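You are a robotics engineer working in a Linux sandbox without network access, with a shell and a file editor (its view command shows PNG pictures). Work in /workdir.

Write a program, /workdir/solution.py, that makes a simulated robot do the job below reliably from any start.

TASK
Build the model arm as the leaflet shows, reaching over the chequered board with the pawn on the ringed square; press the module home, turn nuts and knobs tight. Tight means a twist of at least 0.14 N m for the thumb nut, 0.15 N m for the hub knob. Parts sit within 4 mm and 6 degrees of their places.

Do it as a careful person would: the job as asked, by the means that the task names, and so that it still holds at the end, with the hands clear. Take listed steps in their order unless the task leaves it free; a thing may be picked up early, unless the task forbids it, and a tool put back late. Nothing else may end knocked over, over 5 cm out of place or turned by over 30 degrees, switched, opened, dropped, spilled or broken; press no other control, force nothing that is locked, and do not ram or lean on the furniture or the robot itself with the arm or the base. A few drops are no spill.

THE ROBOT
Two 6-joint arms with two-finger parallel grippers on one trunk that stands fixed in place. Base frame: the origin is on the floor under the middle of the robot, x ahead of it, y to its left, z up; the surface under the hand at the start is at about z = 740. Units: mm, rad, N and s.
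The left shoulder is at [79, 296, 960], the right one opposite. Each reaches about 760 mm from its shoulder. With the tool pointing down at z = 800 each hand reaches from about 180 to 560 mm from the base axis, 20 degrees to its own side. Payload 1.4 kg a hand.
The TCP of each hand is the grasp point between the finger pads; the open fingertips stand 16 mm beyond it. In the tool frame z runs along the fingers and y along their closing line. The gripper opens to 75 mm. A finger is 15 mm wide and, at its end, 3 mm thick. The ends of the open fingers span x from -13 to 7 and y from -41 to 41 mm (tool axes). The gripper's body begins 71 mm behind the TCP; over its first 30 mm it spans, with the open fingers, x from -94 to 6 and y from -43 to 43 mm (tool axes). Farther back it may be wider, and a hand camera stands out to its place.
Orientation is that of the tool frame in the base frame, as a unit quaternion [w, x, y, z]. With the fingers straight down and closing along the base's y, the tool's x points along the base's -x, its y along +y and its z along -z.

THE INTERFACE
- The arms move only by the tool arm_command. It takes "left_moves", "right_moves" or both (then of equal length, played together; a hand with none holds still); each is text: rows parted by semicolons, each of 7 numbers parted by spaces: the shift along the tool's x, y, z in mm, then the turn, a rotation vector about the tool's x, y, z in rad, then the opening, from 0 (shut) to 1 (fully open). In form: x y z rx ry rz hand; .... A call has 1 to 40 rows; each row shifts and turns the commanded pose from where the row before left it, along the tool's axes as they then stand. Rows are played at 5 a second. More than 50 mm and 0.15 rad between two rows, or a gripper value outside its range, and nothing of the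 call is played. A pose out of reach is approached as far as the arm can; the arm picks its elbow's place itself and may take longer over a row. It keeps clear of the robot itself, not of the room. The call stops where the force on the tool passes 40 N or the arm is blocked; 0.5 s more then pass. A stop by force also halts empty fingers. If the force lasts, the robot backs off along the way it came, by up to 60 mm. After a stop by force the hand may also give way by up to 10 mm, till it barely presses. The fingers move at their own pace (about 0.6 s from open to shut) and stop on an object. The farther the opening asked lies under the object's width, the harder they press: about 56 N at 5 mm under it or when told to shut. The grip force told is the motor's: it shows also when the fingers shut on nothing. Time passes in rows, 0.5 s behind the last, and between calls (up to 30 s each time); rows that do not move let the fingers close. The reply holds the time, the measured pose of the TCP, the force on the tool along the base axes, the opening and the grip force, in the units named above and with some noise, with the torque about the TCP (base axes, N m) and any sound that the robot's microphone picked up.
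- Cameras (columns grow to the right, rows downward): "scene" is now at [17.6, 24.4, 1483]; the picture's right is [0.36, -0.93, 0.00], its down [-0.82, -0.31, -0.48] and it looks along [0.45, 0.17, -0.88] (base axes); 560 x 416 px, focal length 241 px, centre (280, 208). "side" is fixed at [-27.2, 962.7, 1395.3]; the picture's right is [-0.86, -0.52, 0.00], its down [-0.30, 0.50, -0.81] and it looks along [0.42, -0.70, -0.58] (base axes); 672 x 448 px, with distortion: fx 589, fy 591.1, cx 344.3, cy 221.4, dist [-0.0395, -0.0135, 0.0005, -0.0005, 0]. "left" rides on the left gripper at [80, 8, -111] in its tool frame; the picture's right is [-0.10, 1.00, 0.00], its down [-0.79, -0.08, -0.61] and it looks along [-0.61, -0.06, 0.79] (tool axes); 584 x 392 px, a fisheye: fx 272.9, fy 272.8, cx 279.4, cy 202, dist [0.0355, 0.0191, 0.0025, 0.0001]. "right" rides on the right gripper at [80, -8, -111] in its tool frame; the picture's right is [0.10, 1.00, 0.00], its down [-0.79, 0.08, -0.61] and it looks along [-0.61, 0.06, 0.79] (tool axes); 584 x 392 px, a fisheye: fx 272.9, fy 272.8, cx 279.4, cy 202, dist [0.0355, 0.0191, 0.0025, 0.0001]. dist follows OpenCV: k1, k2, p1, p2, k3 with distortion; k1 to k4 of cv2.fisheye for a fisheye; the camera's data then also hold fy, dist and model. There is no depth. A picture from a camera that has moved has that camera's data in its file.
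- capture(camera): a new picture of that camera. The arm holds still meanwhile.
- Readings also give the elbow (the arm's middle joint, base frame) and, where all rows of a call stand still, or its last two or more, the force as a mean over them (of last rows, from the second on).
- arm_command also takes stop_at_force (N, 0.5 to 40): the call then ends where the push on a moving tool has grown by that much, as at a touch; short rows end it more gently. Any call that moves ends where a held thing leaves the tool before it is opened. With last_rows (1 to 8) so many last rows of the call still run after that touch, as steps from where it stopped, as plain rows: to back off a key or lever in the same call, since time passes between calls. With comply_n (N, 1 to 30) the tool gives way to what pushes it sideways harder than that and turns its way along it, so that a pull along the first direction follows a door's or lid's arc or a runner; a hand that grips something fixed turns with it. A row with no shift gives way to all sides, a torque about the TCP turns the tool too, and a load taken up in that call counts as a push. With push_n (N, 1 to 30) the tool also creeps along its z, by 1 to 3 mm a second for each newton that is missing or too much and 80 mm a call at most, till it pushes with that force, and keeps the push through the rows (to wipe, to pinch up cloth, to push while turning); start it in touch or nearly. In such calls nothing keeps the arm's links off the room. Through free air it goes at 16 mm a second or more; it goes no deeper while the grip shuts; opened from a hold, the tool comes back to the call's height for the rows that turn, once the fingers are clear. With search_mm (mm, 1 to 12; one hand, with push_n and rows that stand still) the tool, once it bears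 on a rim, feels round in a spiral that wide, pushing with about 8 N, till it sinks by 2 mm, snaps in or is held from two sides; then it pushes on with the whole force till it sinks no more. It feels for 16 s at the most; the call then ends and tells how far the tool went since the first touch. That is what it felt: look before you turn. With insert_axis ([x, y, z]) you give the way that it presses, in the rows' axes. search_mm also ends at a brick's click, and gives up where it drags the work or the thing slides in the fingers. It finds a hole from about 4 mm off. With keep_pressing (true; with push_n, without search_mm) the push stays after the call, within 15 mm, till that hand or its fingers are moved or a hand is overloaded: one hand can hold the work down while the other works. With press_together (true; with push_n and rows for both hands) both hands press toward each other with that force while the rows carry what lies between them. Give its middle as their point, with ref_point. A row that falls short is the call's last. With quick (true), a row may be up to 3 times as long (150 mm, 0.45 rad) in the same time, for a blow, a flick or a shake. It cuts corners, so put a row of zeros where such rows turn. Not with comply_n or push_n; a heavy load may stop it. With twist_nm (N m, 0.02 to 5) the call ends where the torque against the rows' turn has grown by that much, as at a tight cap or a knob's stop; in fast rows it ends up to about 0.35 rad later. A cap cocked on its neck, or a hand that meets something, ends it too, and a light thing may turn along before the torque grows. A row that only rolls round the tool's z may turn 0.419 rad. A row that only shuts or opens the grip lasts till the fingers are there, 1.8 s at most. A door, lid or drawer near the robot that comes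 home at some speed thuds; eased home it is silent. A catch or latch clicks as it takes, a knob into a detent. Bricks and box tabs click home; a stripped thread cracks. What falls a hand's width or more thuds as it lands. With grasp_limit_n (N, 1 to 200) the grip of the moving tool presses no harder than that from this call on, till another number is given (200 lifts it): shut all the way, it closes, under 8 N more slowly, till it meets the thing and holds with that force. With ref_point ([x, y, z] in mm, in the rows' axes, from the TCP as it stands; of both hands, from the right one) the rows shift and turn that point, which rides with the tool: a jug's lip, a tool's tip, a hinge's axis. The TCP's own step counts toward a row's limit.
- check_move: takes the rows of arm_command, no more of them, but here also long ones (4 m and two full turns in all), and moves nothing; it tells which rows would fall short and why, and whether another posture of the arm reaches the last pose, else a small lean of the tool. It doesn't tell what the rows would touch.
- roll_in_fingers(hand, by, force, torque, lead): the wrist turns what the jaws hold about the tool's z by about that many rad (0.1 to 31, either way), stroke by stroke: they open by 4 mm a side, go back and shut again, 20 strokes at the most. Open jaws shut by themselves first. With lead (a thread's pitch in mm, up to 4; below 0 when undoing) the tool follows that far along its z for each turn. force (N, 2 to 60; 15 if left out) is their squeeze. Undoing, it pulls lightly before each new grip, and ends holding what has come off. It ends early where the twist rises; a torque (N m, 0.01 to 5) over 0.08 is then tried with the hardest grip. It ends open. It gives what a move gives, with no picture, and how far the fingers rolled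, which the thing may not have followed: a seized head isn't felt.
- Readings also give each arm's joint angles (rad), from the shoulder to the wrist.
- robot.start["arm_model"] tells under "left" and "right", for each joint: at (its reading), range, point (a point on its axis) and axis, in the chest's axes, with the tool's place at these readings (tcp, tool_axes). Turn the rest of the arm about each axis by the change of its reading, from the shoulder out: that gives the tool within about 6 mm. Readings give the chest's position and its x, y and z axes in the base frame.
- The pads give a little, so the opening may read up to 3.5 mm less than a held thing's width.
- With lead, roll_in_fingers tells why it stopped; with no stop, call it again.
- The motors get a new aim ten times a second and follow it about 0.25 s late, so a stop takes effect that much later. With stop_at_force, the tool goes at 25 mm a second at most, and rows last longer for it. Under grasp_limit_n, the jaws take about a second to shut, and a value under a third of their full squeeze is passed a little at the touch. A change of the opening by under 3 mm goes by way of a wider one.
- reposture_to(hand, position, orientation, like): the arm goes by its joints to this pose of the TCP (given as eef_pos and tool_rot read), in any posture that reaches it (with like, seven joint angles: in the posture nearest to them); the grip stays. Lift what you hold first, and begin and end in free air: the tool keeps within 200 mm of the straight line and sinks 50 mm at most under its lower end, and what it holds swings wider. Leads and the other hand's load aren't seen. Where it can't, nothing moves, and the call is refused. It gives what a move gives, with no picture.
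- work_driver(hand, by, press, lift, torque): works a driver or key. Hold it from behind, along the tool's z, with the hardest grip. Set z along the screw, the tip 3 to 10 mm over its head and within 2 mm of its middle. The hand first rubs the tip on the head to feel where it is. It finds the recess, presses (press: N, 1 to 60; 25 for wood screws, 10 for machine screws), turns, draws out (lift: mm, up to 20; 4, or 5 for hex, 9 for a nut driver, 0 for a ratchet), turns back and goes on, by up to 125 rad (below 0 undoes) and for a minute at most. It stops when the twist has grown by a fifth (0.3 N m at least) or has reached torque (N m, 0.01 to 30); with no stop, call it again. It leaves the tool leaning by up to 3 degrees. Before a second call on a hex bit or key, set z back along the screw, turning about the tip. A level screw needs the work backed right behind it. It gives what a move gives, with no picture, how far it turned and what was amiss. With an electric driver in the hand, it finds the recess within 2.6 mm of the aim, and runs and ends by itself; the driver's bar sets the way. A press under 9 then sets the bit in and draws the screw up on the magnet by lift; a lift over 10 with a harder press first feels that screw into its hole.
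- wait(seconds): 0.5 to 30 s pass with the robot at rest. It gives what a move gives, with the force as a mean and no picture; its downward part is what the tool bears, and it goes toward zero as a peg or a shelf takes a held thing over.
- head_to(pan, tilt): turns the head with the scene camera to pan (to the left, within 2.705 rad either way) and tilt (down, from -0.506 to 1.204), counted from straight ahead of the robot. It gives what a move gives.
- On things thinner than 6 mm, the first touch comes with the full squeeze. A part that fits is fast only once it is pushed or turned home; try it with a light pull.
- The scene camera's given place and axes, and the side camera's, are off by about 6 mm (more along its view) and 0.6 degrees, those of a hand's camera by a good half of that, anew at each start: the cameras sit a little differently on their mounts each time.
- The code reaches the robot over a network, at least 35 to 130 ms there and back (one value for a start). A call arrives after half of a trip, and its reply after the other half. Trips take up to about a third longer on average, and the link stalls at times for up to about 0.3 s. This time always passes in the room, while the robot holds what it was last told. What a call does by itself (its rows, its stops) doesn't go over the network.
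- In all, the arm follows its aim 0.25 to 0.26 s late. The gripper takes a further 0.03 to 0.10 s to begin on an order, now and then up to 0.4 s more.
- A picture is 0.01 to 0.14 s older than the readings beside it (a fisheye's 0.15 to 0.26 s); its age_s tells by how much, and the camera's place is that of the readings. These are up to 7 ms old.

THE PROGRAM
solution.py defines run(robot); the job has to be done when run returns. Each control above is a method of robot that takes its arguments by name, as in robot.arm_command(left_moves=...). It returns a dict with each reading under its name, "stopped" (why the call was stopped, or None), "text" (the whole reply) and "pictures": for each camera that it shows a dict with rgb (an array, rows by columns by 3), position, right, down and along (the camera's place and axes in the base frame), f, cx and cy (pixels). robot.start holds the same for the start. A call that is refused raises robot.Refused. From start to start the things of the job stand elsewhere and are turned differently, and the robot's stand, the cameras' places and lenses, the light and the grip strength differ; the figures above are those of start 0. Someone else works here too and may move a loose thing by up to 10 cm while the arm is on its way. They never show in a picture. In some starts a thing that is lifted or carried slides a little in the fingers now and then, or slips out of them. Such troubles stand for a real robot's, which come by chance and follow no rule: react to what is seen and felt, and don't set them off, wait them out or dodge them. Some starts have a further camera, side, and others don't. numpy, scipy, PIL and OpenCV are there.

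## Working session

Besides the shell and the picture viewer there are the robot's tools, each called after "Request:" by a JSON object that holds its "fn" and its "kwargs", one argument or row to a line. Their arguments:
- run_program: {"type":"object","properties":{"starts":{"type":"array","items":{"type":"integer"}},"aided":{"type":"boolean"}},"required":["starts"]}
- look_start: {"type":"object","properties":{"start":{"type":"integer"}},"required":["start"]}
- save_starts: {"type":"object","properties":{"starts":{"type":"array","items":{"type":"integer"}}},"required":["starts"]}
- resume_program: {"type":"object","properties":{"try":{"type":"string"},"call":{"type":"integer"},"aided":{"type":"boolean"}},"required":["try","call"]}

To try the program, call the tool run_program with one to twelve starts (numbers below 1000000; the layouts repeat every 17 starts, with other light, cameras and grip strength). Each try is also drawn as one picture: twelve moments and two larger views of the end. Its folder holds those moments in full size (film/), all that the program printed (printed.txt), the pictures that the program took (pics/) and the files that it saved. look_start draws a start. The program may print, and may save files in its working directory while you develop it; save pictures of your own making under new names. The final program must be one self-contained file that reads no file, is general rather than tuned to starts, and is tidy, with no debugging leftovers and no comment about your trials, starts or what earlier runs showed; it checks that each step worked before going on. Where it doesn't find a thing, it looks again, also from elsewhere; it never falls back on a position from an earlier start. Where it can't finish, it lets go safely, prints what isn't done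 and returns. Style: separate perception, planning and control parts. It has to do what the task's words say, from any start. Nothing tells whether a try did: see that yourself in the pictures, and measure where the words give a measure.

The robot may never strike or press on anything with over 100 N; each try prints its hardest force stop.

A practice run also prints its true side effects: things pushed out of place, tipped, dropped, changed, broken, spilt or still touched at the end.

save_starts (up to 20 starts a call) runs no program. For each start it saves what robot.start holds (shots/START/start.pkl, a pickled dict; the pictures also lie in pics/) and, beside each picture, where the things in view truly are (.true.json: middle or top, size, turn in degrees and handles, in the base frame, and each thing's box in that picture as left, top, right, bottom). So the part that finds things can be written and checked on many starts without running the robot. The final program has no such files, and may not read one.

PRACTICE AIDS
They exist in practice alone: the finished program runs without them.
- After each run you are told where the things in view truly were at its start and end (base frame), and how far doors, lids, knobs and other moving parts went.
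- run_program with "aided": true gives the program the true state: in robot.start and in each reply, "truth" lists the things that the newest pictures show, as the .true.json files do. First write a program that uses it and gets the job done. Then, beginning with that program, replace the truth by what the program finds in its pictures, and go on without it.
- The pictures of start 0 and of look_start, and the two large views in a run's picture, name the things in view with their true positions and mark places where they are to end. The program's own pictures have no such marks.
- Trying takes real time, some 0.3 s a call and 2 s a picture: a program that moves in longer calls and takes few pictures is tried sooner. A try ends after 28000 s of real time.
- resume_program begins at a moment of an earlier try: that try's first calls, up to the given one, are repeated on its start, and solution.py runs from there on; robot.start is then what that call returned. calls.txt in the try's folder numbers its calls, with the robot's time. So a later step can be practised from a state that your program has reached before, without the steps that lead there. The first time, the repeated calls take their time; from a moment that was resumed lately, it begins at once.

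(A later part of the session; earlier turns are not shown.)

Request:
{"fn": "run_program", "kwargs": {
  "starts": [0],
  "aided": true
}}

```text
start 0: the program ran to its end; ended at 16 s after 7 calls; force stops 0; side effects: none; picture: runs/003_start0/film.png
truly, at the start (base frame, mm): chequered baseboard middle [446.0, 176.0, 777.0], turned -88.0 degrees; model pawn middle [247.0, -23.0, 752.0], turned -9.0 degrees; driver board middle [285.0, 490.0, 748.0], turned 112.0 degrees; battery pack middle [390.0, -46.0, 749.0], turned -125.0 degrees; shoulder servo middle [595.0, 500.0, 776.0], turned -128.0 degrees; clamp bar middle [378.0, 456.0, 743.0], turned 53.0 degrees; servo horn middle [622.0, 263.0, 748.0], turned 150.0 degrees; upper arm middle [483.0, 598.0, 763.0], turned -13.0 degrees; counterweight middle [250.0, 63.0, 747.0], turned 172.0 degrees; counterweight middle [296.0, 129.0, 747.0], turned -37.0 degrees; elbow servo middle [292.0, -88.0, 776.0], turned 173.0 degrees; servo horn middle [300.0, -146.0, 748.0], turned 38.0 degrees; forearm middle [417.0, -232.0, 749.0], turned 167.0 degrees; finger servo middle [314.0, -6.0, 758.0], turned -140.0 degrees; model gripper middle [484.0, -74.0, 799.0], turned -84.0 degrees; push rod middle [595.0, -26.0, 743.0], turned -93.0 degrees
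truly, at the end (base frame, mm): chequered baseboard middle [446.0, 176.0, 777.0], turned -88.0 degrees; model pawn middle [247.0, -23.0, 752.0], turned -9.0 degrees; driver board middle [285.0, 490.0, 748.0], turned 112.0 degrees; battery pack middle [390.0, -46.0, 749.0], turned -125.0 degrees; shoulder servo middle [595.0, 500.0, 776.0], turned -128.0 degrees; clamp bar middle [378.0, 456.0, 743.0], turned 53.0 degrees; servo horn middle [622.0, 263.0, 748.0], turned 150.0 degrees; upper arm middle [483.0, 598.0, 763.0], turned -13.0 degrees; counterweight middle [250.0, 63.0, 747.0], turned 172.0 degrees; counterweight middle [296.0, 129.0, 747.0], turned -37.0 degrees; elbow servo middle [292.0, -88.0, 776.0], turned 173.0 degrees; servo horn middle [300.0, -146.0, 748.0], turned 38.0 degrees; forearm middle [417.0, -232.0, 749.0], turned 167.0 degrees; finger servo middle [314.0, -6.0, 758.0], turned -140.0 degrees; model gripper middle [484.0, -74.0, 799.0], turned -84.0 degrees; push rod middle [595.0, -26.0, 743.0], turned -93.0 degrees
.0], 'yaw': 150.0, 'tilt': 0, 'foot_top_z': [740.0, 755.0]}, {'name': 'upper arm', 'centre': [483.0, 598.0, 763.0], 'size': [220.0, 31.0, 47.0], 'yaw': -13.0, 'tilt': 0, 'foot_top_z': [740.0, 787.0]}, {'name': 'counterweight', 'centre': [250.0, 63.0, 747.0], 'size': [31.0, 31.0, 15.0], 'yaw': 172.0, 'tilt': 0, 'foot_top_z': [740.0, 755.0]}, {'name': 'counterweight', 'centre': [296.0, 129.0, 747.0], 'size': [31.0, 31.0, 15.0], 'yaw': -37.0, 'tilt': 0, 'foot_top_z': [740.0, 755.0]}, {'name': 'elbow servo', 'centre': [292.0, -88.0, 776.0], 'size': [54.0, 20.0, 72.0], 'yaw': 173.0, 'tilt': 0, 'foot_top_z': [740.0, 812.0]}, {'name': 'servo horn', 'centre': [300.0, -146.0, 748.0], 'size': [34.0, 34.0, 15.0], 'yaw': 38.0, 'tilt': 0,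 'foot_top_z': [740.0, 755.0]}, {'name': 'forearm', 'centre': [417.0, -232.0, 749.0], 'size': [162.0, 29.0, 18.0], 'yaw': 167.0, 'tilt': 0, 'foot_top_z': [740.0, 758.0]}, {'name': 'finger servo', 'centre': [314.0, -6.0, 758.0], 'size': [23.0, 12.0, 37.0], 'yaw': -140.0, 'tilt': 0, 'foot_top_z': [740.0, 777.0]}, {'name': 'model gripper', 'centre': [484.0, -74.0, 799.0], 'size': [28.0, 22.0, 102.0], 'yaw': -84.0, 'tilt': 0, 'foot_top_z': [748.0, 850.0]}, {'name': 'push rod', 'centre': [595.0, -26.0, 743.0], 'size': [142.0, 12.0, 7.0], 'yaw': -93.0, 'tilt': 0, 'foot_top_z': [740.0, 747.0]}], 'pictures': {}}
1.3754034042358398 dict_keys(['stopped', 'text', 't', 'left_eef_pos', 'left_tool_rot', 'left_force', 'left_torque', 'left_gripper_width', 'left_grip_force', 'left_joint angles', 'left_elbow', 'right_eef_pos', 'right_tool_rot', 'right_force', 'right_torque', 'right_gripper_width', 'right_grip_force', 'right_joint angles', 'right_elbow', 'chest position', 'chest axes', 'head pan, tilt', 'truth', 'pictures']) t: 15.9
left_eef_pos: [322.1, 229.4, 1008.9]
left_tool_rot: [0.003, -0.002, 1.0, -0.005]
left_force: [-0.1, 0.8, -0.9]
left_torque: [-0.01, -0.03, 0.01]
left_gripper_width: 75.0
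left_grip_force: 0.1
left_joint angles: [0.222, 0.157, 0.0, 1.541, 1.435, 1.562, 0.225]
left_elbow: [120.0, 287.1, 1221.0]
right_eef_pos: [273.7, -9.1, 968.6]
right_tool_rot: [0.003, -0.001, 1.0, -0.001]
right_force: [-0.5, -0.2, 0.6]
right_torque: [-0.01, 0.0, 0.02]
right_gripper_width: 75.0
right_grip_force: 0.1
right_joint angles: [0.848, 0.456, 0.0, 1.306, 1.377, 1.576, 0.846]
right_elbow: [149.8, -197.9, 1197.1]
chest position: [0.0, -0.0, 959.8]
chest axes: [[1.0, 0.0, 0.0], [0.0, 1.0, 0.0], [0.0, 0.0, 1.0]]
head pan, tilt: [0.201, 0.902] dict_keys([])
```

```bash
cd /workdir; ls -R runs/003_start0; cut -c1-700 runs/003_start0/printed.txt | grep -v '^right_\|^chest\|^head'; cat runs/003_start0/calls.txt
```

```text
runs/003_start0:
calls.txt
film
film.png
pics
printed.txt
solution.py

runs/003_start0/film:
00_0s.png
01_0s.png
02_6s.png
03_6s.png
04_6s.png
05_6s.png
06_15s.png
07_15s.png
08_15s.png
09_15s.png
10_16s.png
11_16s.png

runs/003_start0/pics:
000_left.json
000_left.png
000_right.json
000_right.png
000_scene.json
000_scene.png
000_side.json
000_side.png
002_left.json
002_left.png
/workdir/runs/003_start0 ['.link', 'solution.py', 'printed.txt', 'pics'] 2 True
['Refused', 'start']
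dict_keys(['stopped', 'text', 't', 'left_eef_pos', 'left_tool_rot', 'left_force', 'left_torque', 'left_gripper_width', 'left_grip_force', 'left_joint angles', 'left_elbow', 'right_eef_pos', 'right_tool_rot', 'right_force', 'right_torque', 'right_gripper_width', 'right_grip_force', 'right_joint angles', 'right_elbow', 'chest position', 'chest axes', 'head pan, tilt', 'truth', 'pictures', 'arm_model'])
[{'name': 'chequered baseboard', 'centre': [446.0, 176.0, 777.0], 'size': [310.0, 190.0, 74.0], 'yaw': -88.0, 'tilt': 0, 'foot_top_z': [740.0, 814.0]}, {'name': 'model pawn', 'centre': [247.0, -23.0, 752.0], 'size': [14.0, 14.0, 25.0], 'yaw': -9.0, 'tilt': 0, 'foot_top_z': [740.0, 765.0]}, {'name': 'driver board', 'centre': [285.0, 490.0, 748.0], 'size': [62.0, 42.0, 16.0], 'yaw': 112.0, 'tilt': 0, 'foot_top_z': [740.0, 755.0]}, {'name': 'battery pack', 'centre': [390.0, -46.0, 749.0], 'size': [32.0, 58.0, 19.0], 'yaw': -125.0, 'tilt': 0, 'foot_top_z': [740.0, 759.0]}, {'name': 'shoulder servo', 'centre': [595.0, 500.0, 776.0], 'size': [54.0, 20.0, 72.0], 'yaw': -128.0, 'tilt': 0, 'foot_top_
1.4214532375335693 dict_keys(['stopped', 'text', 't', 'left_eef_pos', 'left_tool_rot', 'left_force', 'left_torque', 'left_gripper_width', 'left_grip_force', 'left_joint angles', 'left_elbow', 'right_eef_pos', 'right_tool_rot', 'right_force', 'right_torque', 'right_gripper_width', 'right_grip_force', 'right_joint angles', 'right_elbow', "left joints allow a turn about the tool's z of", 'chest position', 'chest axes', 'head pan, tilt', 'truth', 'pictures']) t: 1.0
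left_eef_pos: [321.3, 229.8, 1008.1]
left_tool_rot: [0.002, -0.002, 1.0, -0.004]
left_force: [-4.5, 0.4, -3.3]
left_torque: [-0.01, -0.07, 0.02]
left_gripper_width: 75.0
left_grip_force: 0.2
left_joint angles: [0.22, 0.157, 0.0, 1.543, 1.436, 1.562, 0.225]
left_elbow: [120.0, 287.1, 1221.0]
left joints allow a turn about the tool's z of: [2.443, -1.92]
1.6502397060394287 dict_keys(['stopped', 'text', 'taken', 'truth', 'pictures']) taken dict_keys(['left'])
5.629718065261841 5.6 [321.9, 229.4, 1008.8]
6.344850540161133 10.1 [322.0, 229.4, 1008.8]
5.484832048416138 14.7 [322.0, 229.4, 1008.9]
0.8578536510467529 {'stopped': None, 'text': 'left hand would fall short: row 1 (row 1: joint 4 at its end (1 is at the shoulder); short by 479.0 mm and 0.0 rad; no clear posture reaches the last pose from here)', 'left hand would fall short': 'row 1 (row 1: joint 4 at its end (1 is at the shoulder); short by 479.0 mm and 0.0 rad; no clear posture reaches the last pose from here)', 'truth': [{'name': 'chequered baseboard', 'centre': [446.0, 176.0, 777.0], 'size': [310.0, 190.0, 74.0], 'yaw': -88.0, 'tilt': 0, 'foot_top_z': [740.0, 814.0]}, {'name': 'model pawn', 'centre': [247.0, -23.0, 752.0], 'size': [14.0, 14.0, 25.0], 'yaw': -9.0, 'tilt': 0, 'foot_top_z': [740.0, 765.0]}, {'name': 'drive
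1.3754034042358398 dict_keys(['stopped', 'text', 't', 'left_eef_pos', 'left_tool_rot', 'left_force', 'left_torque', 'left_gripper_width', 'left_grip_force', 'left_joint angles', 'left_elbow', 'right_eef_pos', 'right_tool_rot', 'right_force', 'right_torque', 'right_gripper_width', 'right_grip_force', 'right_joint angles', 'right_elbow', 'chest position', 'chest axes', 'head pan, tilt', 'truth', 'pictures']) t: 15.9
left_eef_pos: [322.1, 229.4, 1008.9]
left_tool_rot: [0.003, -0.002, 1.0, -0.005]
left_force: [-0.1, 0.8, -0.9]
left_torque: [-0.01, -0.03, 0.01]
left_gripper_width: 75.0
left_grip_force: 0.1
left_joint angles: [0.222, 0.157, 0.0, 1.541, 1.435, 1.562, 0.225]
left_elbow: [120.0, 287.1, 1221.0]
1 1.0 s arm_command
2 1.0 s capture
3 5.6 s arm_command
4 10.1 s arm_command
5 14.7 s arm_command
6 14.7 s check_move
7 15.9 s head_to
```

View /workdir/runs/003_start0/film.png

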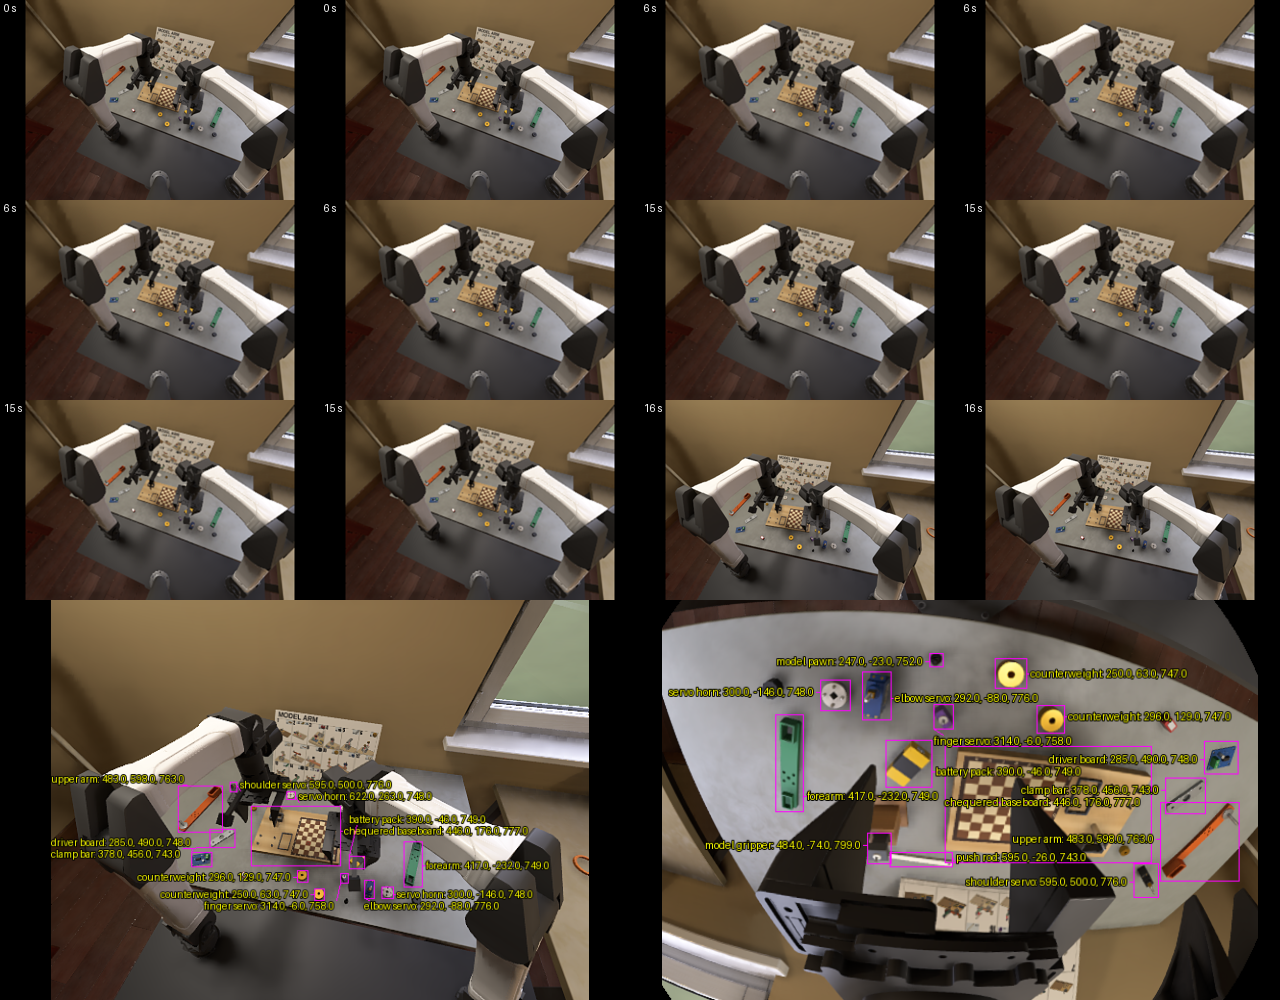

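```bash
cd /workdir; cat > lib0.py <<'E'
import numpy as np, time, pickle, json, cv2
from scipy.spatial.transform import Rotation as Rot
def unit(v): v=np.asarray(v,float); return v/np.linalg.norm(v)
def q2R(q): return Rot.from_quat([q[1],q[2],q[3],q[0]]).as_matrix()
def rv(v): return Rot.from_rotvec(v).as_matrix()
def lg(R): return Rot.from_matrix(R).as_rotvec()
DOWN=np.diag([-1.,1,-1])
def camR(p):
    M=np.array([p['right'],p['down'],p['along']],float).T
    u,_,vt=np.linalg.svd(M); return u@vt
def ray(p,uv):
    uv=np.asarray(uv,float).reshape(-1,1,2)
    K=np.array([[p['f'],0,p['cx']],[0,p.get('fy',p['f']),p['cy']],[0,0,1]])
    if p.get('model')=='fisheye': n=cv2.fisheye.undistortPoints(uv,K,np.array(p['dist'],float))
    else: n=cv2.undistortPoints(uv,K,np.array(p.get('dist',[0]*5),float))
    n=np.c_[n.reshape(-1,2),np.ones(len(n))]; d=n@camR(p).T
    return d/np.linalg.norm(d,axis=1)[:,None]
def onz(p,uv,z):
    d=ray(p,uv); o=np.array(p['position']); return o+d*((z-o[2])/d[:,2])[:,None]
def tri(obs):
    A=np.zeros((3,3));b=np.zeros(3)
    for p,uv in obs:
        d=ray(p,uv)[0]; M=np.eye(3)-np.outer(d,d); A+=M; b+=M@p['position']
    return np.linalg.solve(A,b)
class Kin:
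    def __init__(s,m,chest):
        k=[0,1,3,4,5,6]
        s.at=np.array(m['at'])[k]; s.rng=np.array(m['range'])[k]; s.pt=np.array(m['point'])[k]+chest; s.ax=np.array([unit(m['axis'][i]) for i in k])
        s.tcp=np.array(m['tcp'])+chest; s.R=np.array(m['tool_axes']).T
    def fk(s,q):
        R=np.eye(3);t=np.zeros(3);P=[];A=[]
        for i in range(6):
            P.append(R@s.pt[i]+t);A.append(R@s.ax[i])
            Ri=rv(s.ax[i]*(q[i]-s.at[i])); t=t+R@(s.pt[i]-Ri@s.pt[i]); R=R@Ri
        p=R@s.tcp+t
        J=np.array([np.r_[np.cross(a,p-c),a] for a,c in zip(A,P)]).T
        return p,R@s.R,J
    def ik(s,p,R,q=None):
        q=s.at.copy() if q is None else np.array(q,float)
        W=np.array([1,1,1,200,200,200.])
        for _ in range(60):
            pp,RR,J=s.fk(q); e=np.r_[p-pp,lg(R@RR.T)]*W; J=J*W[:,None]
            if np.linalg.norm(e)<0.05: break
            d=np.linalg.solve(J.T@J+25*np.eye(6),J.T@e); d*=min(1,0.4/np.abs(d).max())
            q=np.clip(q+d,s.rng[:,0],s.rng[:,1])
        return q,np.linalg.norm(e)
class Arm:
    def __init__(s,robot,side):
        s.r=robot;s.side=side;s.last=robot.start
        s.p=np.array(robot.start[side+'_eef_pos']);s.R=q2R(robot.start[side+'_tool_rot']);s.g=1.0
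    def get(s,k): return np.array(s.last[s.side+'_'+k])
    def goto(s,p,R=None,g=None,step=45,settle=1,**kw):
        R=s.R if R is None else R; g=s.g if g is None else g
        p=np.asarray(p,float); w=lg(s.R.T@R); n=int(max(1,np.ceil(np.linalg.norm(p-s.p)/step),np.ceil(np.linalg.norm(w)/0.14)))
        rows=[]
        for i in range(n):
            Ri=s.R@rv(w*i/n); rows.append(np.r_[Ri.T@(p-s.p)/n,w/n,g])
        rows+=[np.r_[np.zeros(6),g]]*settle
        for i in range(0,len(rows),40):
            s.last=s.r.arm_command(**{s.side+'_moves':';'.join(' '.join('%.5f'%v for v in r) for r in rows[i:i+40])},**kw)
        s.p,s.R,s.g=p,R,g
        print(s.side,'t',s.last['t'],'cmd',p.round(1),'err',(s.get('eef_pos')-p).round(1),np.degrees(lg(q2R(s.get('tool_rot'))@R.T)).round(1),'F',s.get('force'),'q',s.get('joint angles'),s.last['stopped'],flush=True)
        return s.last
    def cap(s): return s.r.capture(camera=s.side)['pictures'][s.side]
def tool(yaw=0,pitch=0,roll=0):
    # yaw about base z; pitch>0 swings the fingers forward (away from the camera side)
    return rv([0,0,np.radians(yaw)])@rv([0,-np.radians(pitch),0])@rv([np.radians(roll),0,0])@DOWN
E
python3 - <<'E'
from lib0 import *
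d=pickle.load(open('shots/0/start.pkl','rb')); P=d['pictures']
print(onz(P['side'],[(318,141),(184,229),(119,198)],740))
print(tri([(P['side'],(101,79)),(P['scene'],(274,56))]),tri([(P['side'],(261,18)),(P['scene'],(391,85))]))
for side in ['left','right']:
  k=Kin(d['arm_model'][side],np.array(d['chest position']))
  print(k.fk(np.array(d[side+'_joint angles'])[[0,1,3,4,5,6]])[:2])
k=Kin(d['arm_model']['left'],np.array(d['chest position']))
for pitch in [0,15,30]:
 for yaw in [0,90]:
  for z in [760,800,850,900,950,1000,1050]:
    ok=[r for r in range(100,800,10) if k.ik(np.array([60+r,300,z]),tool(yaw,0) if pitch==0 else rv([0,-np.radians(pitch),0])@tool(yaw))[1]<1]
    print(pitch,yaw,z,ok[:1],ok[-1:])
E
```

```text
[[662.95332454 -64.1545121  740.        ]
 [688.59315753 357.12244003 740.        ]
 [877.072799   347.24686225 740.        ]]
[ 825.03604834  356.25055668 1003.9012207 ] [ 791.70914726  -48.5022917  1010.60987523]
(array([321.63838083, 229.42969086, 969.18540814]), array([[-1.00000143, -0.00194142,  0.00216147],
       [-0.00193132,  1.00000958, -0.00741747],
       [-0.00216017, -0.00741715, -1.0000125 ]]))
(array([273.7209444 ,  -9.21375338, 968.43727964]), array([[-1.00000597, -0.00188334,  0.00492127],
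       [-0.0018807 ,  1.00000161, -0.00219336],
       [-0.0048229 , -0.00228812, -1.00000495]]))
0 0 760 [100] [490]
0 0 800 [100] [480]
0 0 850 [100] [470]
0 0 900 [100] [450]
0 0 950 [100] [410]
0 0 1000 [100] [350]
0 0 1050 [] []
0 90 760 [100] [530]
0 90 800 [100] [520]
0 90 850 [100] [510]
0 90 900 [100] [490]
0 90 950 [100] [450]
0 90 1000 [130] [390]
0 90 1050 [] []
15 0 760 [120] [550]
15 0 800 [100] [550]
15 0 850 [100] [530]
15 0 900 [100] [520]
15 0 950 [100] [500]
15 0 1000 [100] [460]
15 0 1050 [120] [410]
15 90 760 [160] [590]
15 90 800 [110] [590]
15 90 850 [100] [580]
15 90 900 [100] [560]
15 90 950 [100] [540]
15 90 1000 [100] [510]
15 90 1050 [150] [460]
30 0 760 [190] [610]
30 0 800 [150] [610]
30 0 850 [100] [600]
30 0 900 [100] [590]
30 0 950 [100] [570]
30 0 1000 [100] [540]
30 0 1050 [100] [500]
30 90 760 [220] [650]
30 90 800 [200] [650]
30 90 850 [100] [640]
30 90 900 [100] [630]
30 90 950 [100] [610]
30 90 1000 [110] [590]
30 90 1050 [120] [560]
```

```bash
cd /workdir; cat > mont.py <<'E'
import sys,cv2,numpy as np
# mont.py out cols scale files...
def mont(ims,cols,s=1,names=None):
    ims=[cv2.resize(i,None,fx=s,fy=s,interpolation=cv2.INTER_CUBIC if s>=1 else cv2.INTER_AREA) for i in ims]
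    h=max(i.shape[0] for i in ims);w=max(i.shape[1] for i in ims)
    rows=(len(ims)+cols-1)//cols; o=np.zeros((rows*h,cols*w,3),np.uint8)
    for k,i in enumerate(ims):
        y,x=k//cols*h,k%cols*w; o[y:y+i.shape[0],x:x+i.shape[1]]=i
        if names: cv2.putText(o,names[k],(x+3,y+14),0,0.5,(0,255,255),1)
    return o
if __name__=='__main__':
    fs=sys.argv[4:]
    cv2.imwrite(sys.argv[1],mont([cv2.imread(f) for f in fs],int(sys.argv[2]),float(sys.argv[3]),[f.replace('/pics','').replace('.png','')[-22:] for f in fs]))
E
python3 mont.py v/a.png 3 1 shots/{1,2,3,4,5,6,7,8,9}/pics/000_side.png; python3 mont.py v/b.png 3 1 shots/{10,11,12,13,14,15,16}/pics/000_side.png shots/{1,2}/pics/000_scene.png
```

```text
(no output)
```

View /workdir/v/a.png

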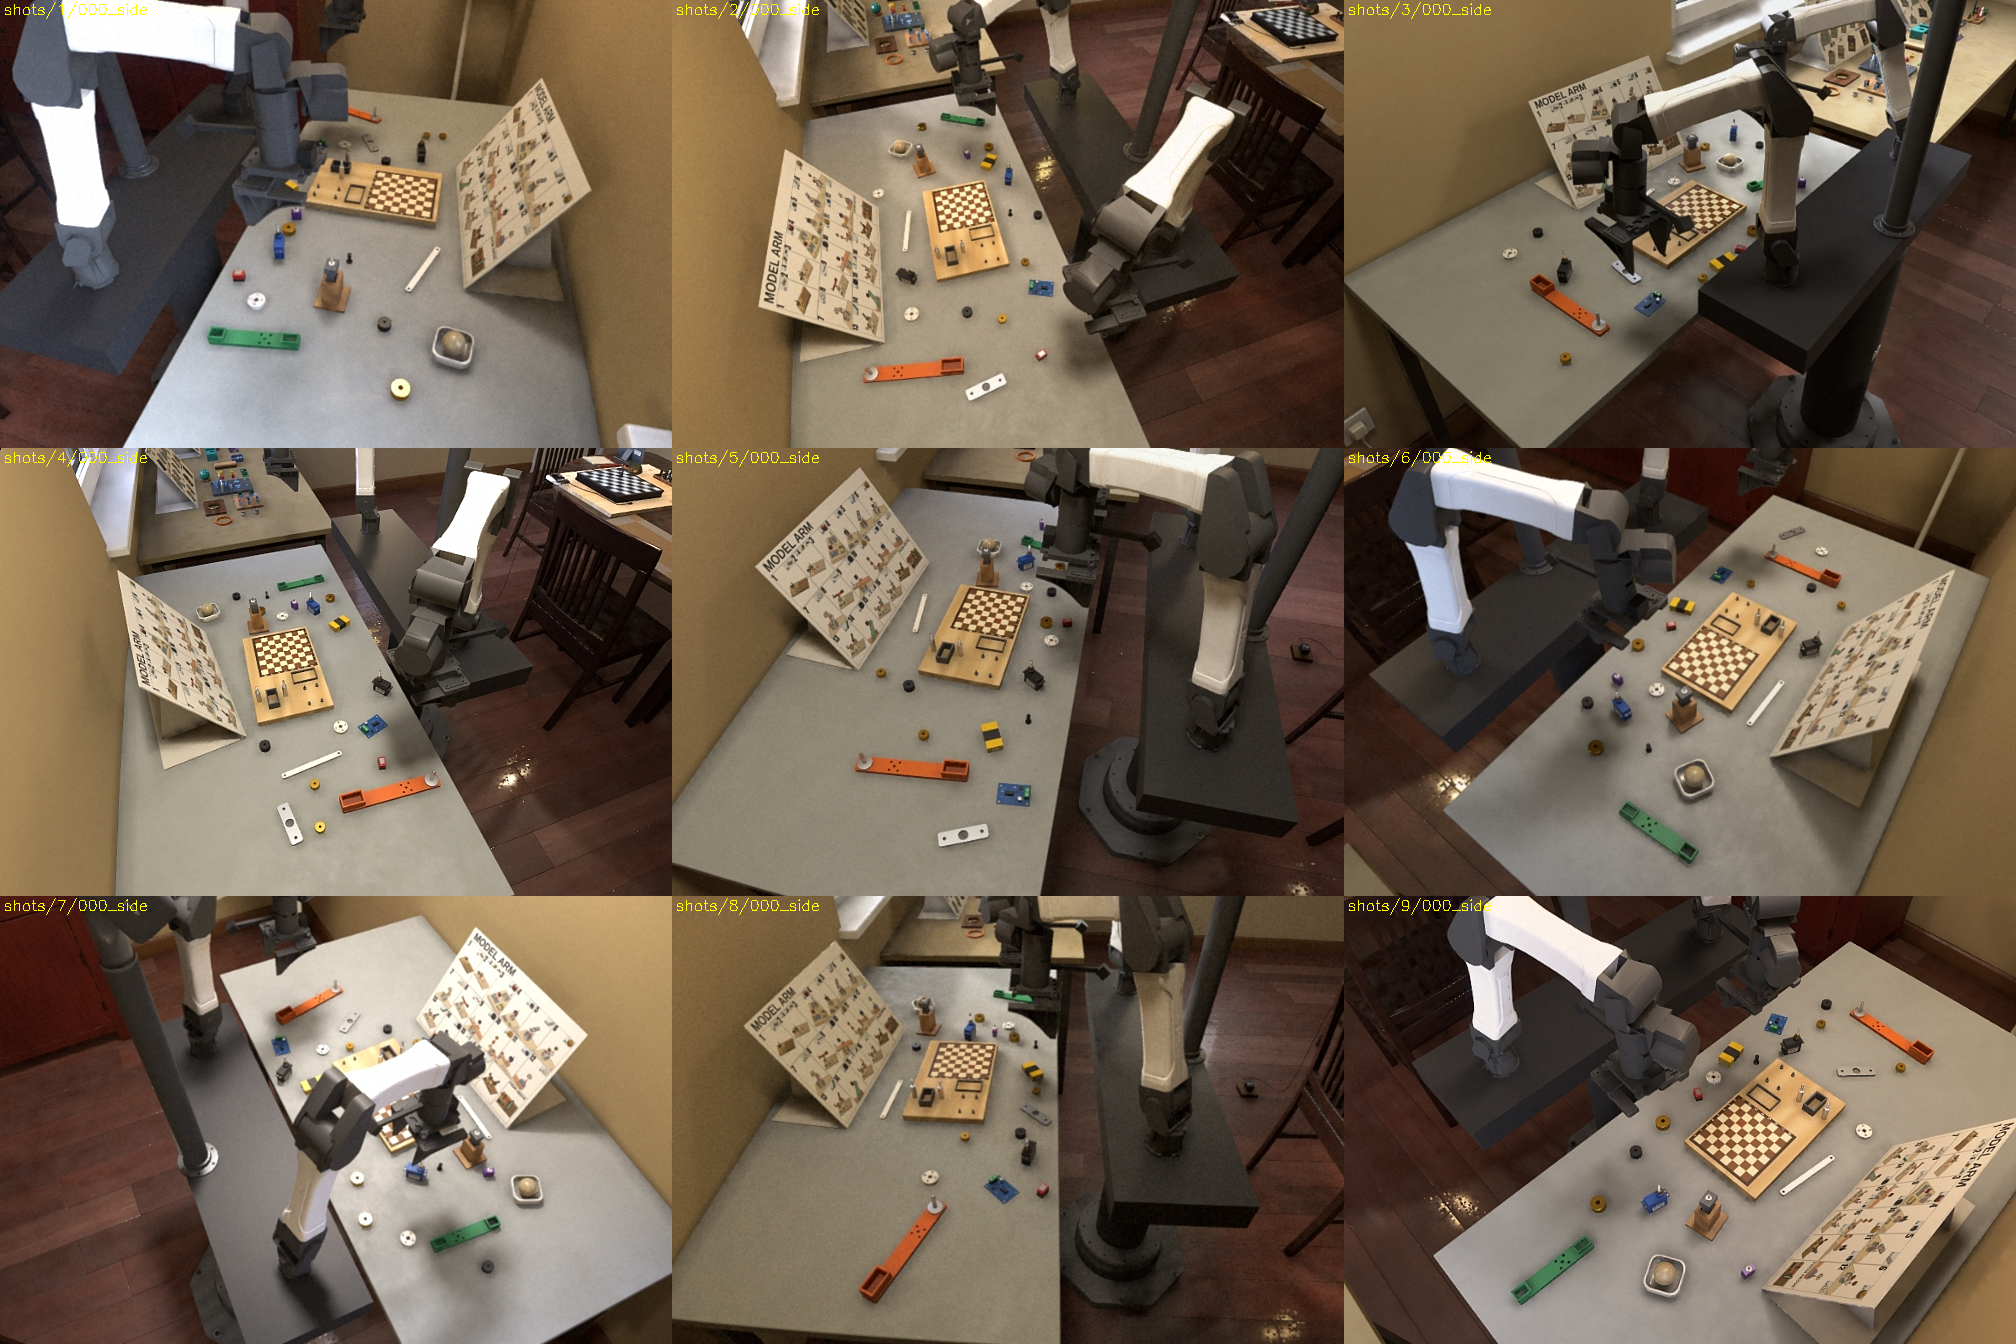

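View /workdir/v/b.png

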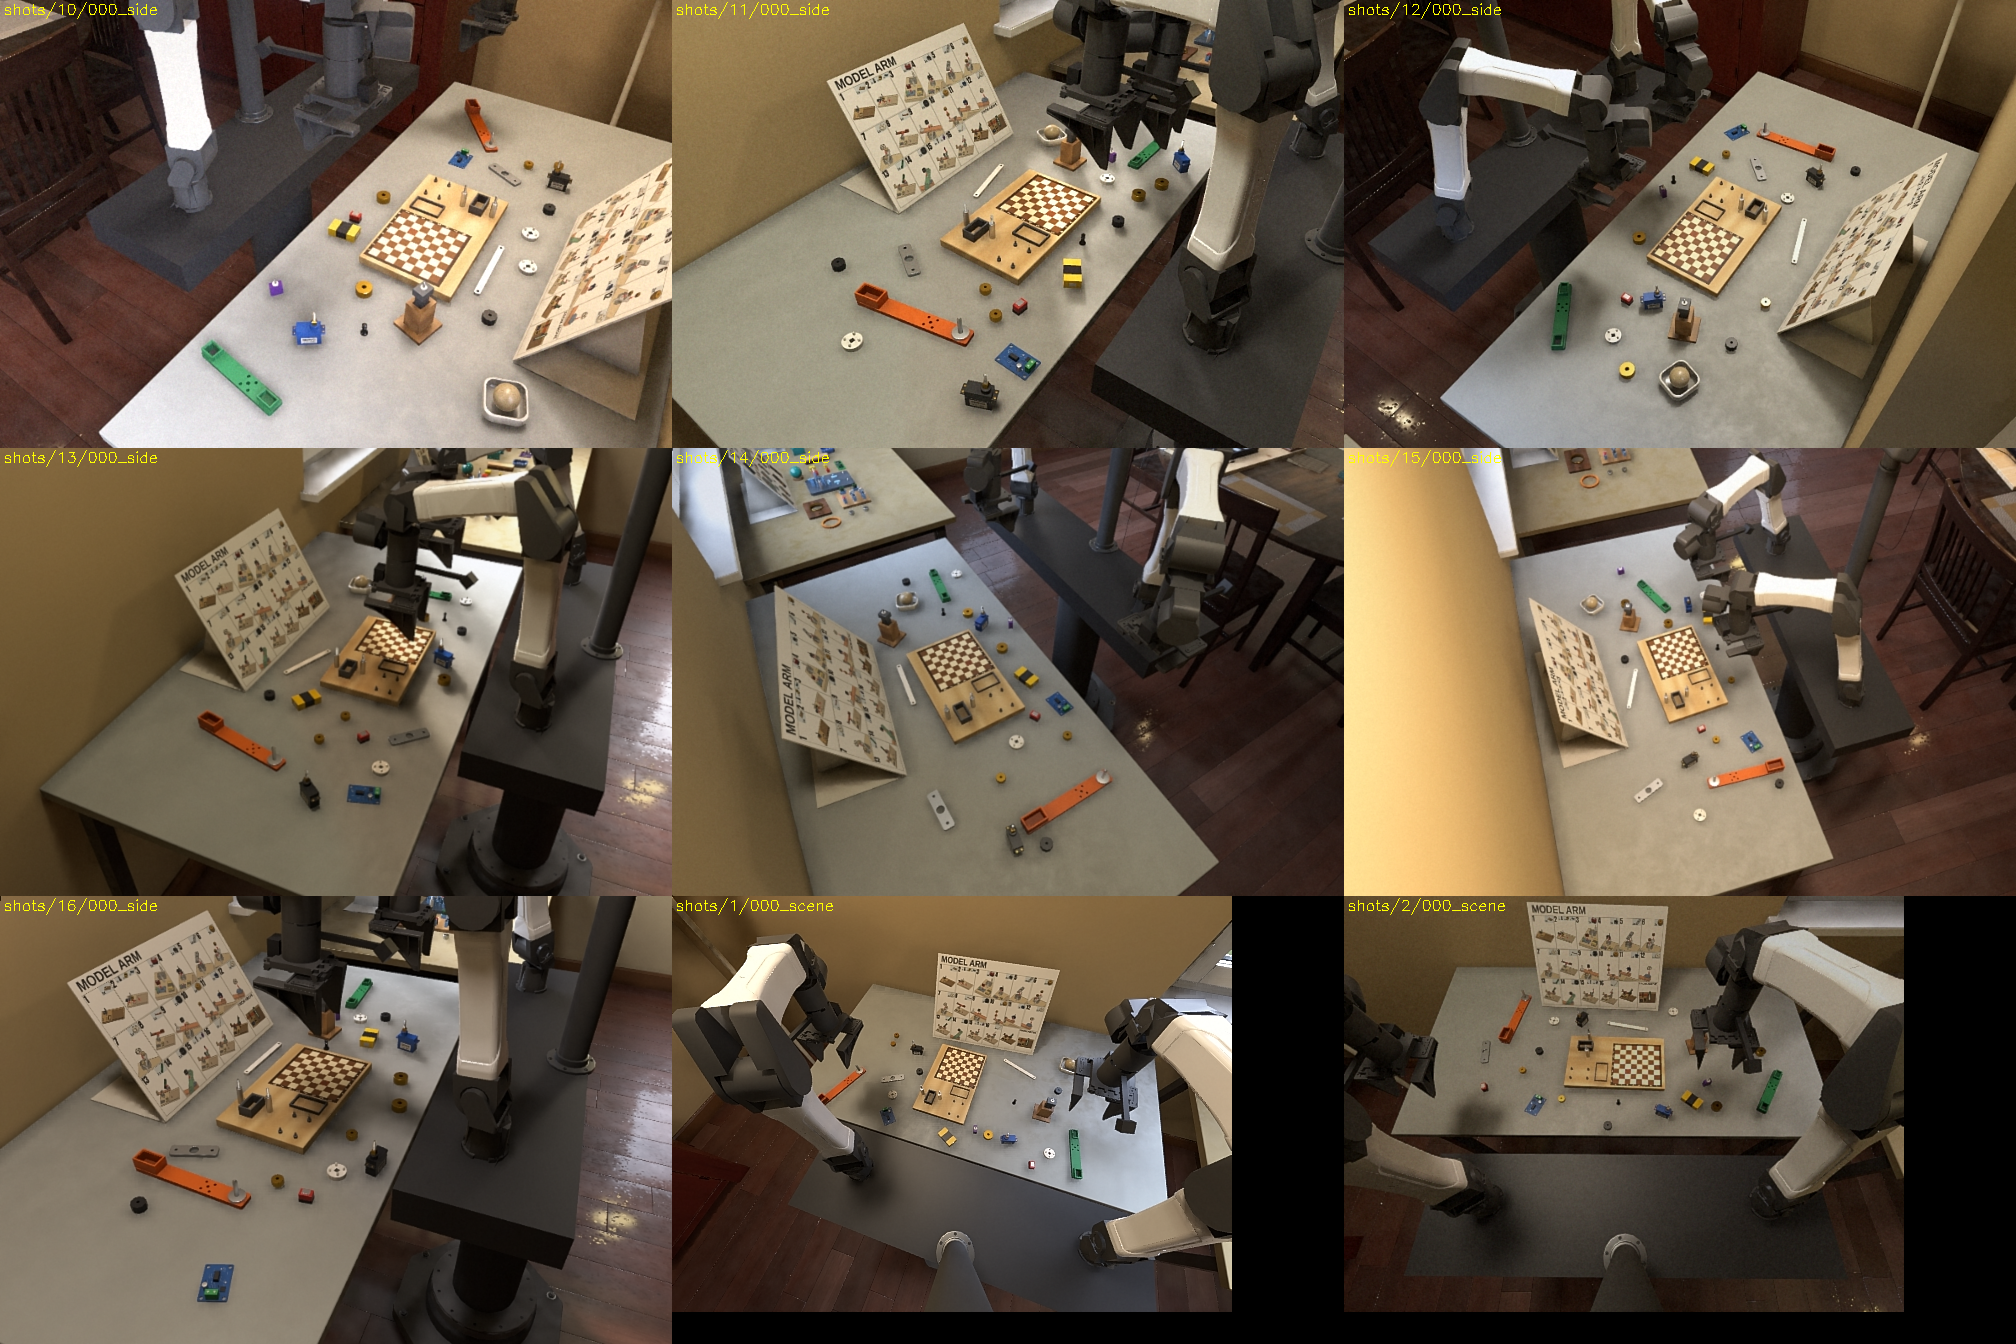

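Request:
{"fn": "run_program", "kwargs": {
  "starts": [0],
  "aided": true
}}

```text
start 0: the program ran to its end; ended at 25 s after 38 calls; force stops 0; side effects: none; picture: runs/004_start0/film.png
truly, at the start (base frame, mm): chequered baseboard middle [446.0, 176.0, 777.0], turned -88.0 degrees; model pawn middle [247.0, -23.0, 752.0], turned -9.0 degrees; driver board middle [285.0, 490.0, 748.0], turned 112.0 degrees; battery pack middle [390.0, -46.0, 749.0], turned -125.0 degrees; shoulder servo middle [595.0, 500.0, 776.0], turned -128.0 degrees; clamp bar middle [378.0, 456.0, 743.0], turned 53.0 degrees; servo horn middle [622.0, 263.0, 748.0], turned 150.0 degrees; upper arm middle [483.0, 598.0, 763.0], turned -13.0 degrees; counterweight middle [250.0, 63.0, 747.0], turned 172.0 degrees; counterweight middle [296.0, 129.0, 747.0], turned -37.0 degrees; elbow servo middle [292.0, -88.0, 776.0], turned 173.0 degrees; servo horn middle [300.0, -146.0, 748.0], turned 38.0 degrees; forearm middle [417.0, -232.0, 749.0], turned 167.0 degrees; finger servo middle [314.0, -6.0, 758.0], turned -140.0 degrees; model gripper middle [484.0, -74.0, 799.0], turned -84.0 degrees; push rod middle [595.0, -26.0, 743.0], turned -93.0 degrees
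truly, at the end (base frame, mm): chequered baseboard middle [446.0, 176.0, 777.0], turned -88.0 degrees; model pawn middle [247.0, -23.0, 752.0], turned -9.0 degrees; driver board middle [285.0, 490.0, 748.0], turned 112.0 degrees; battery pack middle [390.0, -46.0, 749.0], turned -125.0 degrees; shoulder servo middle [595.0, 500.0, 776.0], turned -128.0 degrees; clamp bar middle [378.0, 456.0, 743.0], turned 53.0 degrees; servo horn middle [622.0, 263.0, 748.0], turned 150.0 degrees; upper arm middle [483.0, 598.0, 763.0], turned -13.0 degrees; counterweight middle [250.0, 63.0, 747.0], turned 172.0 degrees; counterweight middle [296.0, 129.0, 747.0], turned -37.0 degrees; elbow servo middle [292.0, -88.0, 776.0], turned 173.0 degrees; servo horn middle [300.0, -146.0, 748.0], turned 38.0 degrees; forearm middle [417.0, -232.0, 749.0], turned 167.0 degrees; finger servo middle [314.0, -6.0, 758.0], turned -140.0 degrees; model gripper middle [484.0, -74.0, 799.0], turned -84.0 degrees; push rod middle [595.0, -26.0, 743.0], turned -93.0 degrees
[-74.2   0.6 -15.9] [ 0.   0.9 -0.4] F [2.6 0.  0. ] q [0.11  1.045 0.    0.426 0.902 1.599 0.031] None
left t 8.3 cmd [748.3 170.  989.7] err [-72.6  22.9  -4.5] [-0.3 -0.7 -0.3] F [-0.2 -0.7  0.5] q [0.188 1.094 0.    0.291 0.962 1.656 0.087] None
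left t 9.1 cmd [744.4 105.1 989.7] err [-71.1  79.1 -10.6] [-0.1  0.1 -0.1] F [-1.   0.3  0.2] q [0.206 1.129 0.    0.239 0.995 1.67  0.101] None
left t 9.9 cmd [740.4  40.2 989.7] err [-71.9 121.5 -14.9] [-0.   0.4 -0.4] F [-0.6  0.5 -0.3] q [0.248 1.119 0.    0.278 0.976 1.695 0.129] None
left t 10.7 cmd [736.5 -24.6 989.7] err [-70.2 176.7 -14.2] [-0.   0.2 -0.4] F [-1.   0.9  1.3] q [0.265 1.117 0.    0.281 0.972 1.709 0.143] None
left t 12.0 cmd [701.1 -22.5 918.1] err [-67.9 176.6 -17.9] [-0.   0.4 -0.4] F [ 5.4 -0.5  1.1] q [0.279 0.792 0.    1.189 0.394 1.719 0.154] None
left t 13.2 cmd [705.   42.4 918.1] err [-69.3 175.7 -17.9] [0.1 0.5 0.2] F [ 2.7 -1.  -0.1] q [0.155 0.742 0.    1.278 0.349 1.639 0.068] None
left t 14.4 cmd [708.9 107.3 918.1] err [-70.4 175.9 -17.6] [-0.   0.5  0. ] F [0.2 0.1 0.1] q [ 0.024  0.726  0.     1.302  0.335  1.545 -0.024] None
left t 15.7 cmd [712.9 172.1 918.1] err [-69.2 175.  -10.1] [ 0.  -0.7  0.1] F [-2.7 -0.5  0.5] q [-0.105  0.74   0.     1.258  0.353  1.454 -0.117] None
left t 16.9 cmd [716.8 237.  918.1] err [-69.9 176.2 -10. ] [ 0.1 -0.4  0.1] F [-6.6 -0.9 -0.8] q [-0.232  0.81   0.     1.131  0.428  1.365 -0.208] None
left t 18.1 cmd [720.8 301.9 918.1] err [-68.6 175.5  -9.6] [ 0.  -0.5  0.1] F [-6.3 -2.9 -1.4] q [-0.347  0.946  0.     0.881  0.564  1.286 -0.295] None
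left t 19.3 cmd [685.3 304.1 846.4] err [-70.9 175.8 -21.2] [-0.4  0.7 -0. ] F [ 4.2  2.1 -1.6] q [-0.377  0.883  0.     1.325  0.213  1.265 -0.319] None
left t 20.5 cmd [681.4 239.2 846.4] err [-70.8 174.8 -19.5] [-0.4  0.6 -0.5] F [1.7 0.6 0. ] q [-0.255  0.785  0.     1.503  0.105  1.34  -0.23 ] None
left t 21.7 cmd [677.4 174.3 846.4] err [-70.7 174.8 -17. ] [-0.3  0.4 -0.6] F [ 2.5  0.8 -1.2] q [-0.12   0.724  0.     1.607  0.042  1.433 -0.133] None
left t 22.9 cmd [673.5 109.4 846.4] err [-70.1 173.2 -18.1] [-0.2  0.7 -0.4] F [ 1.9  0.  -0.5] q [ 0.023  0.703  0.     1.651  0.012  1.536 -0.03 ] None
left t 24.1 cmd [669.6  44.5 846.4] err [-69.8 174.4 -15.5] [-0.1  0.2 -0.4] F [-0.9 -0.4 -0.3] q [0.164 0.705 0.    1.641 0.016 1.635 0.07 ] None
left t 25.3 cmd [665.6 -20.3 846.4] err [-67.5 173.8  -6.7] [-0.3 -0.6 -0.3] F [-2.2  0.4 -0.2] q [0.3   0.73  0.    1.564 0.066 1.731 0.168] None
```

```bash
cd /workdir; cat /tmp/cpu.log; ls runs/*/pics | tail -50 | tr '\n' ' '
```

```text
cpu  5909 0 887 197784 160 0 38 474 0 0
cpu  5913 0 891 199778 160 0 38 474 0 0
cpu  5915 0 895 201772 160 0 38 474 0 0
cpu  5917 0 900 203766 160 0 38 475 0 0
cpu  5967 0 922 205680 170 0 42 477 0 0
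cpu  5973 0 931 207656 170 0 43 486 0 0
cpu  5992 0 940 209619 170 0 45 496 0 0
cpu  6002 0 951 211585 171 0 45 510 0 0
cpu  6019 0 964 213539 171 0 46 528 0 0
cpu  6037 0 974 215498 171 0 47 541 0 0
cpu  6052 0 985 217467 171 0 48 547 0 0
cpu  6070 0 993 219439 172 0 49 550 0 0
000_side.json 000_side.png 002_left.json 002_left.png  runs/004_start0/pics: 000_left.json 000_left.png 000_right.json 000_right.png 000_scene.json 000_scene.png 000_side.json 000_side.png 005_left.json 005_left.png 007_left.json 007_left.png 009_left.json 009_left.png 011_left.json 011_left.png 013_left.json 013_left.png 015_left.json 015_left.png 018_left.json 018_left.png 020_left.json 020_left.png 022_left.json 022_left.png 024_left.json 024_left.png 026_left.json 026_left.png 029_left.json 029_left.png 031_left.json 031_left.png 033_left.json 033_left.png 035_left.json 035_left.png 037_left.json 037_left.png 040_left.json 040_left.png 042_left.json 042_left.png 
```

```bash
cd /workdir; cat >> lib0.py <<'E'
def load(f):
    p=json.load(open(f.replace('.png','.json'))); p['rgb']=cv2.imread(f)[...,::-1].copy(); p['position']=np.array(p['position']); return p
def projc(p,X):
    X=np.asarray(X,float); r=np.hypot(X[...,0],X[...,1])+1e-12
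    if p.get('model')=='fisheye':
        t=np.arctan2(r,X[...,2]); k=p['dist']; t2=t*t; s=t*(1+t2*(k[0]+t2*(k[1]+t2*(k[2]+t2*k[3]))))/r
    else:
        s=1/X[...,2]
        if 'dist' in p: r2=(r*s)**2; s=s*(1+p['dist'][0]*r2+p['dist'][1]*r2*r2)
    return np.stack([p['cx']+p['f']*s*X[...,0],p['cy']+p.get('fy',p['f'])*s*X[...,1]],-1)
def proj(p,X): return projc(p,(np.asarray(X)-p['position'])@camR(p))
def plane(p,o,ex,ey,w,h,s):
    u,v=np.meshgrid(np.arange(int(w*s))/s,np.arange(int(h*s))/s)
    m=proj(p,np.asarray(o)+u[...,None]*np.asarray(ex)+v[...,None]*np.asarray(ey)).astype(np.float32)
    return cv2.remap(p['rgb'],m[...,0],m[...,1],cv2.INTER_LANCZOS4)
E
python3 - <<'E'
from lib0 import *
from mont import mont
import glob
a=np.array([688.6,357,740]);b=np.array([663,-64,740]);up=unit([132,-8,267]);ex=unit(b-a)
fs=sorted(glob.glob('runs/004_start0/pics/*left.png'))[1:]
ims=[plane(load(fs[i]),a+up*310-ex*20,ex,-up,460,330,2)[...,::-1] for i in (4,6,17)]
ims.append(cv2.resize(cv2.imread(fs[6]),None,fx=1.5,fy=1.5))
cv2.imwrite('v/a.png',mont(ims,2))
E
```

```text
(no output)
```

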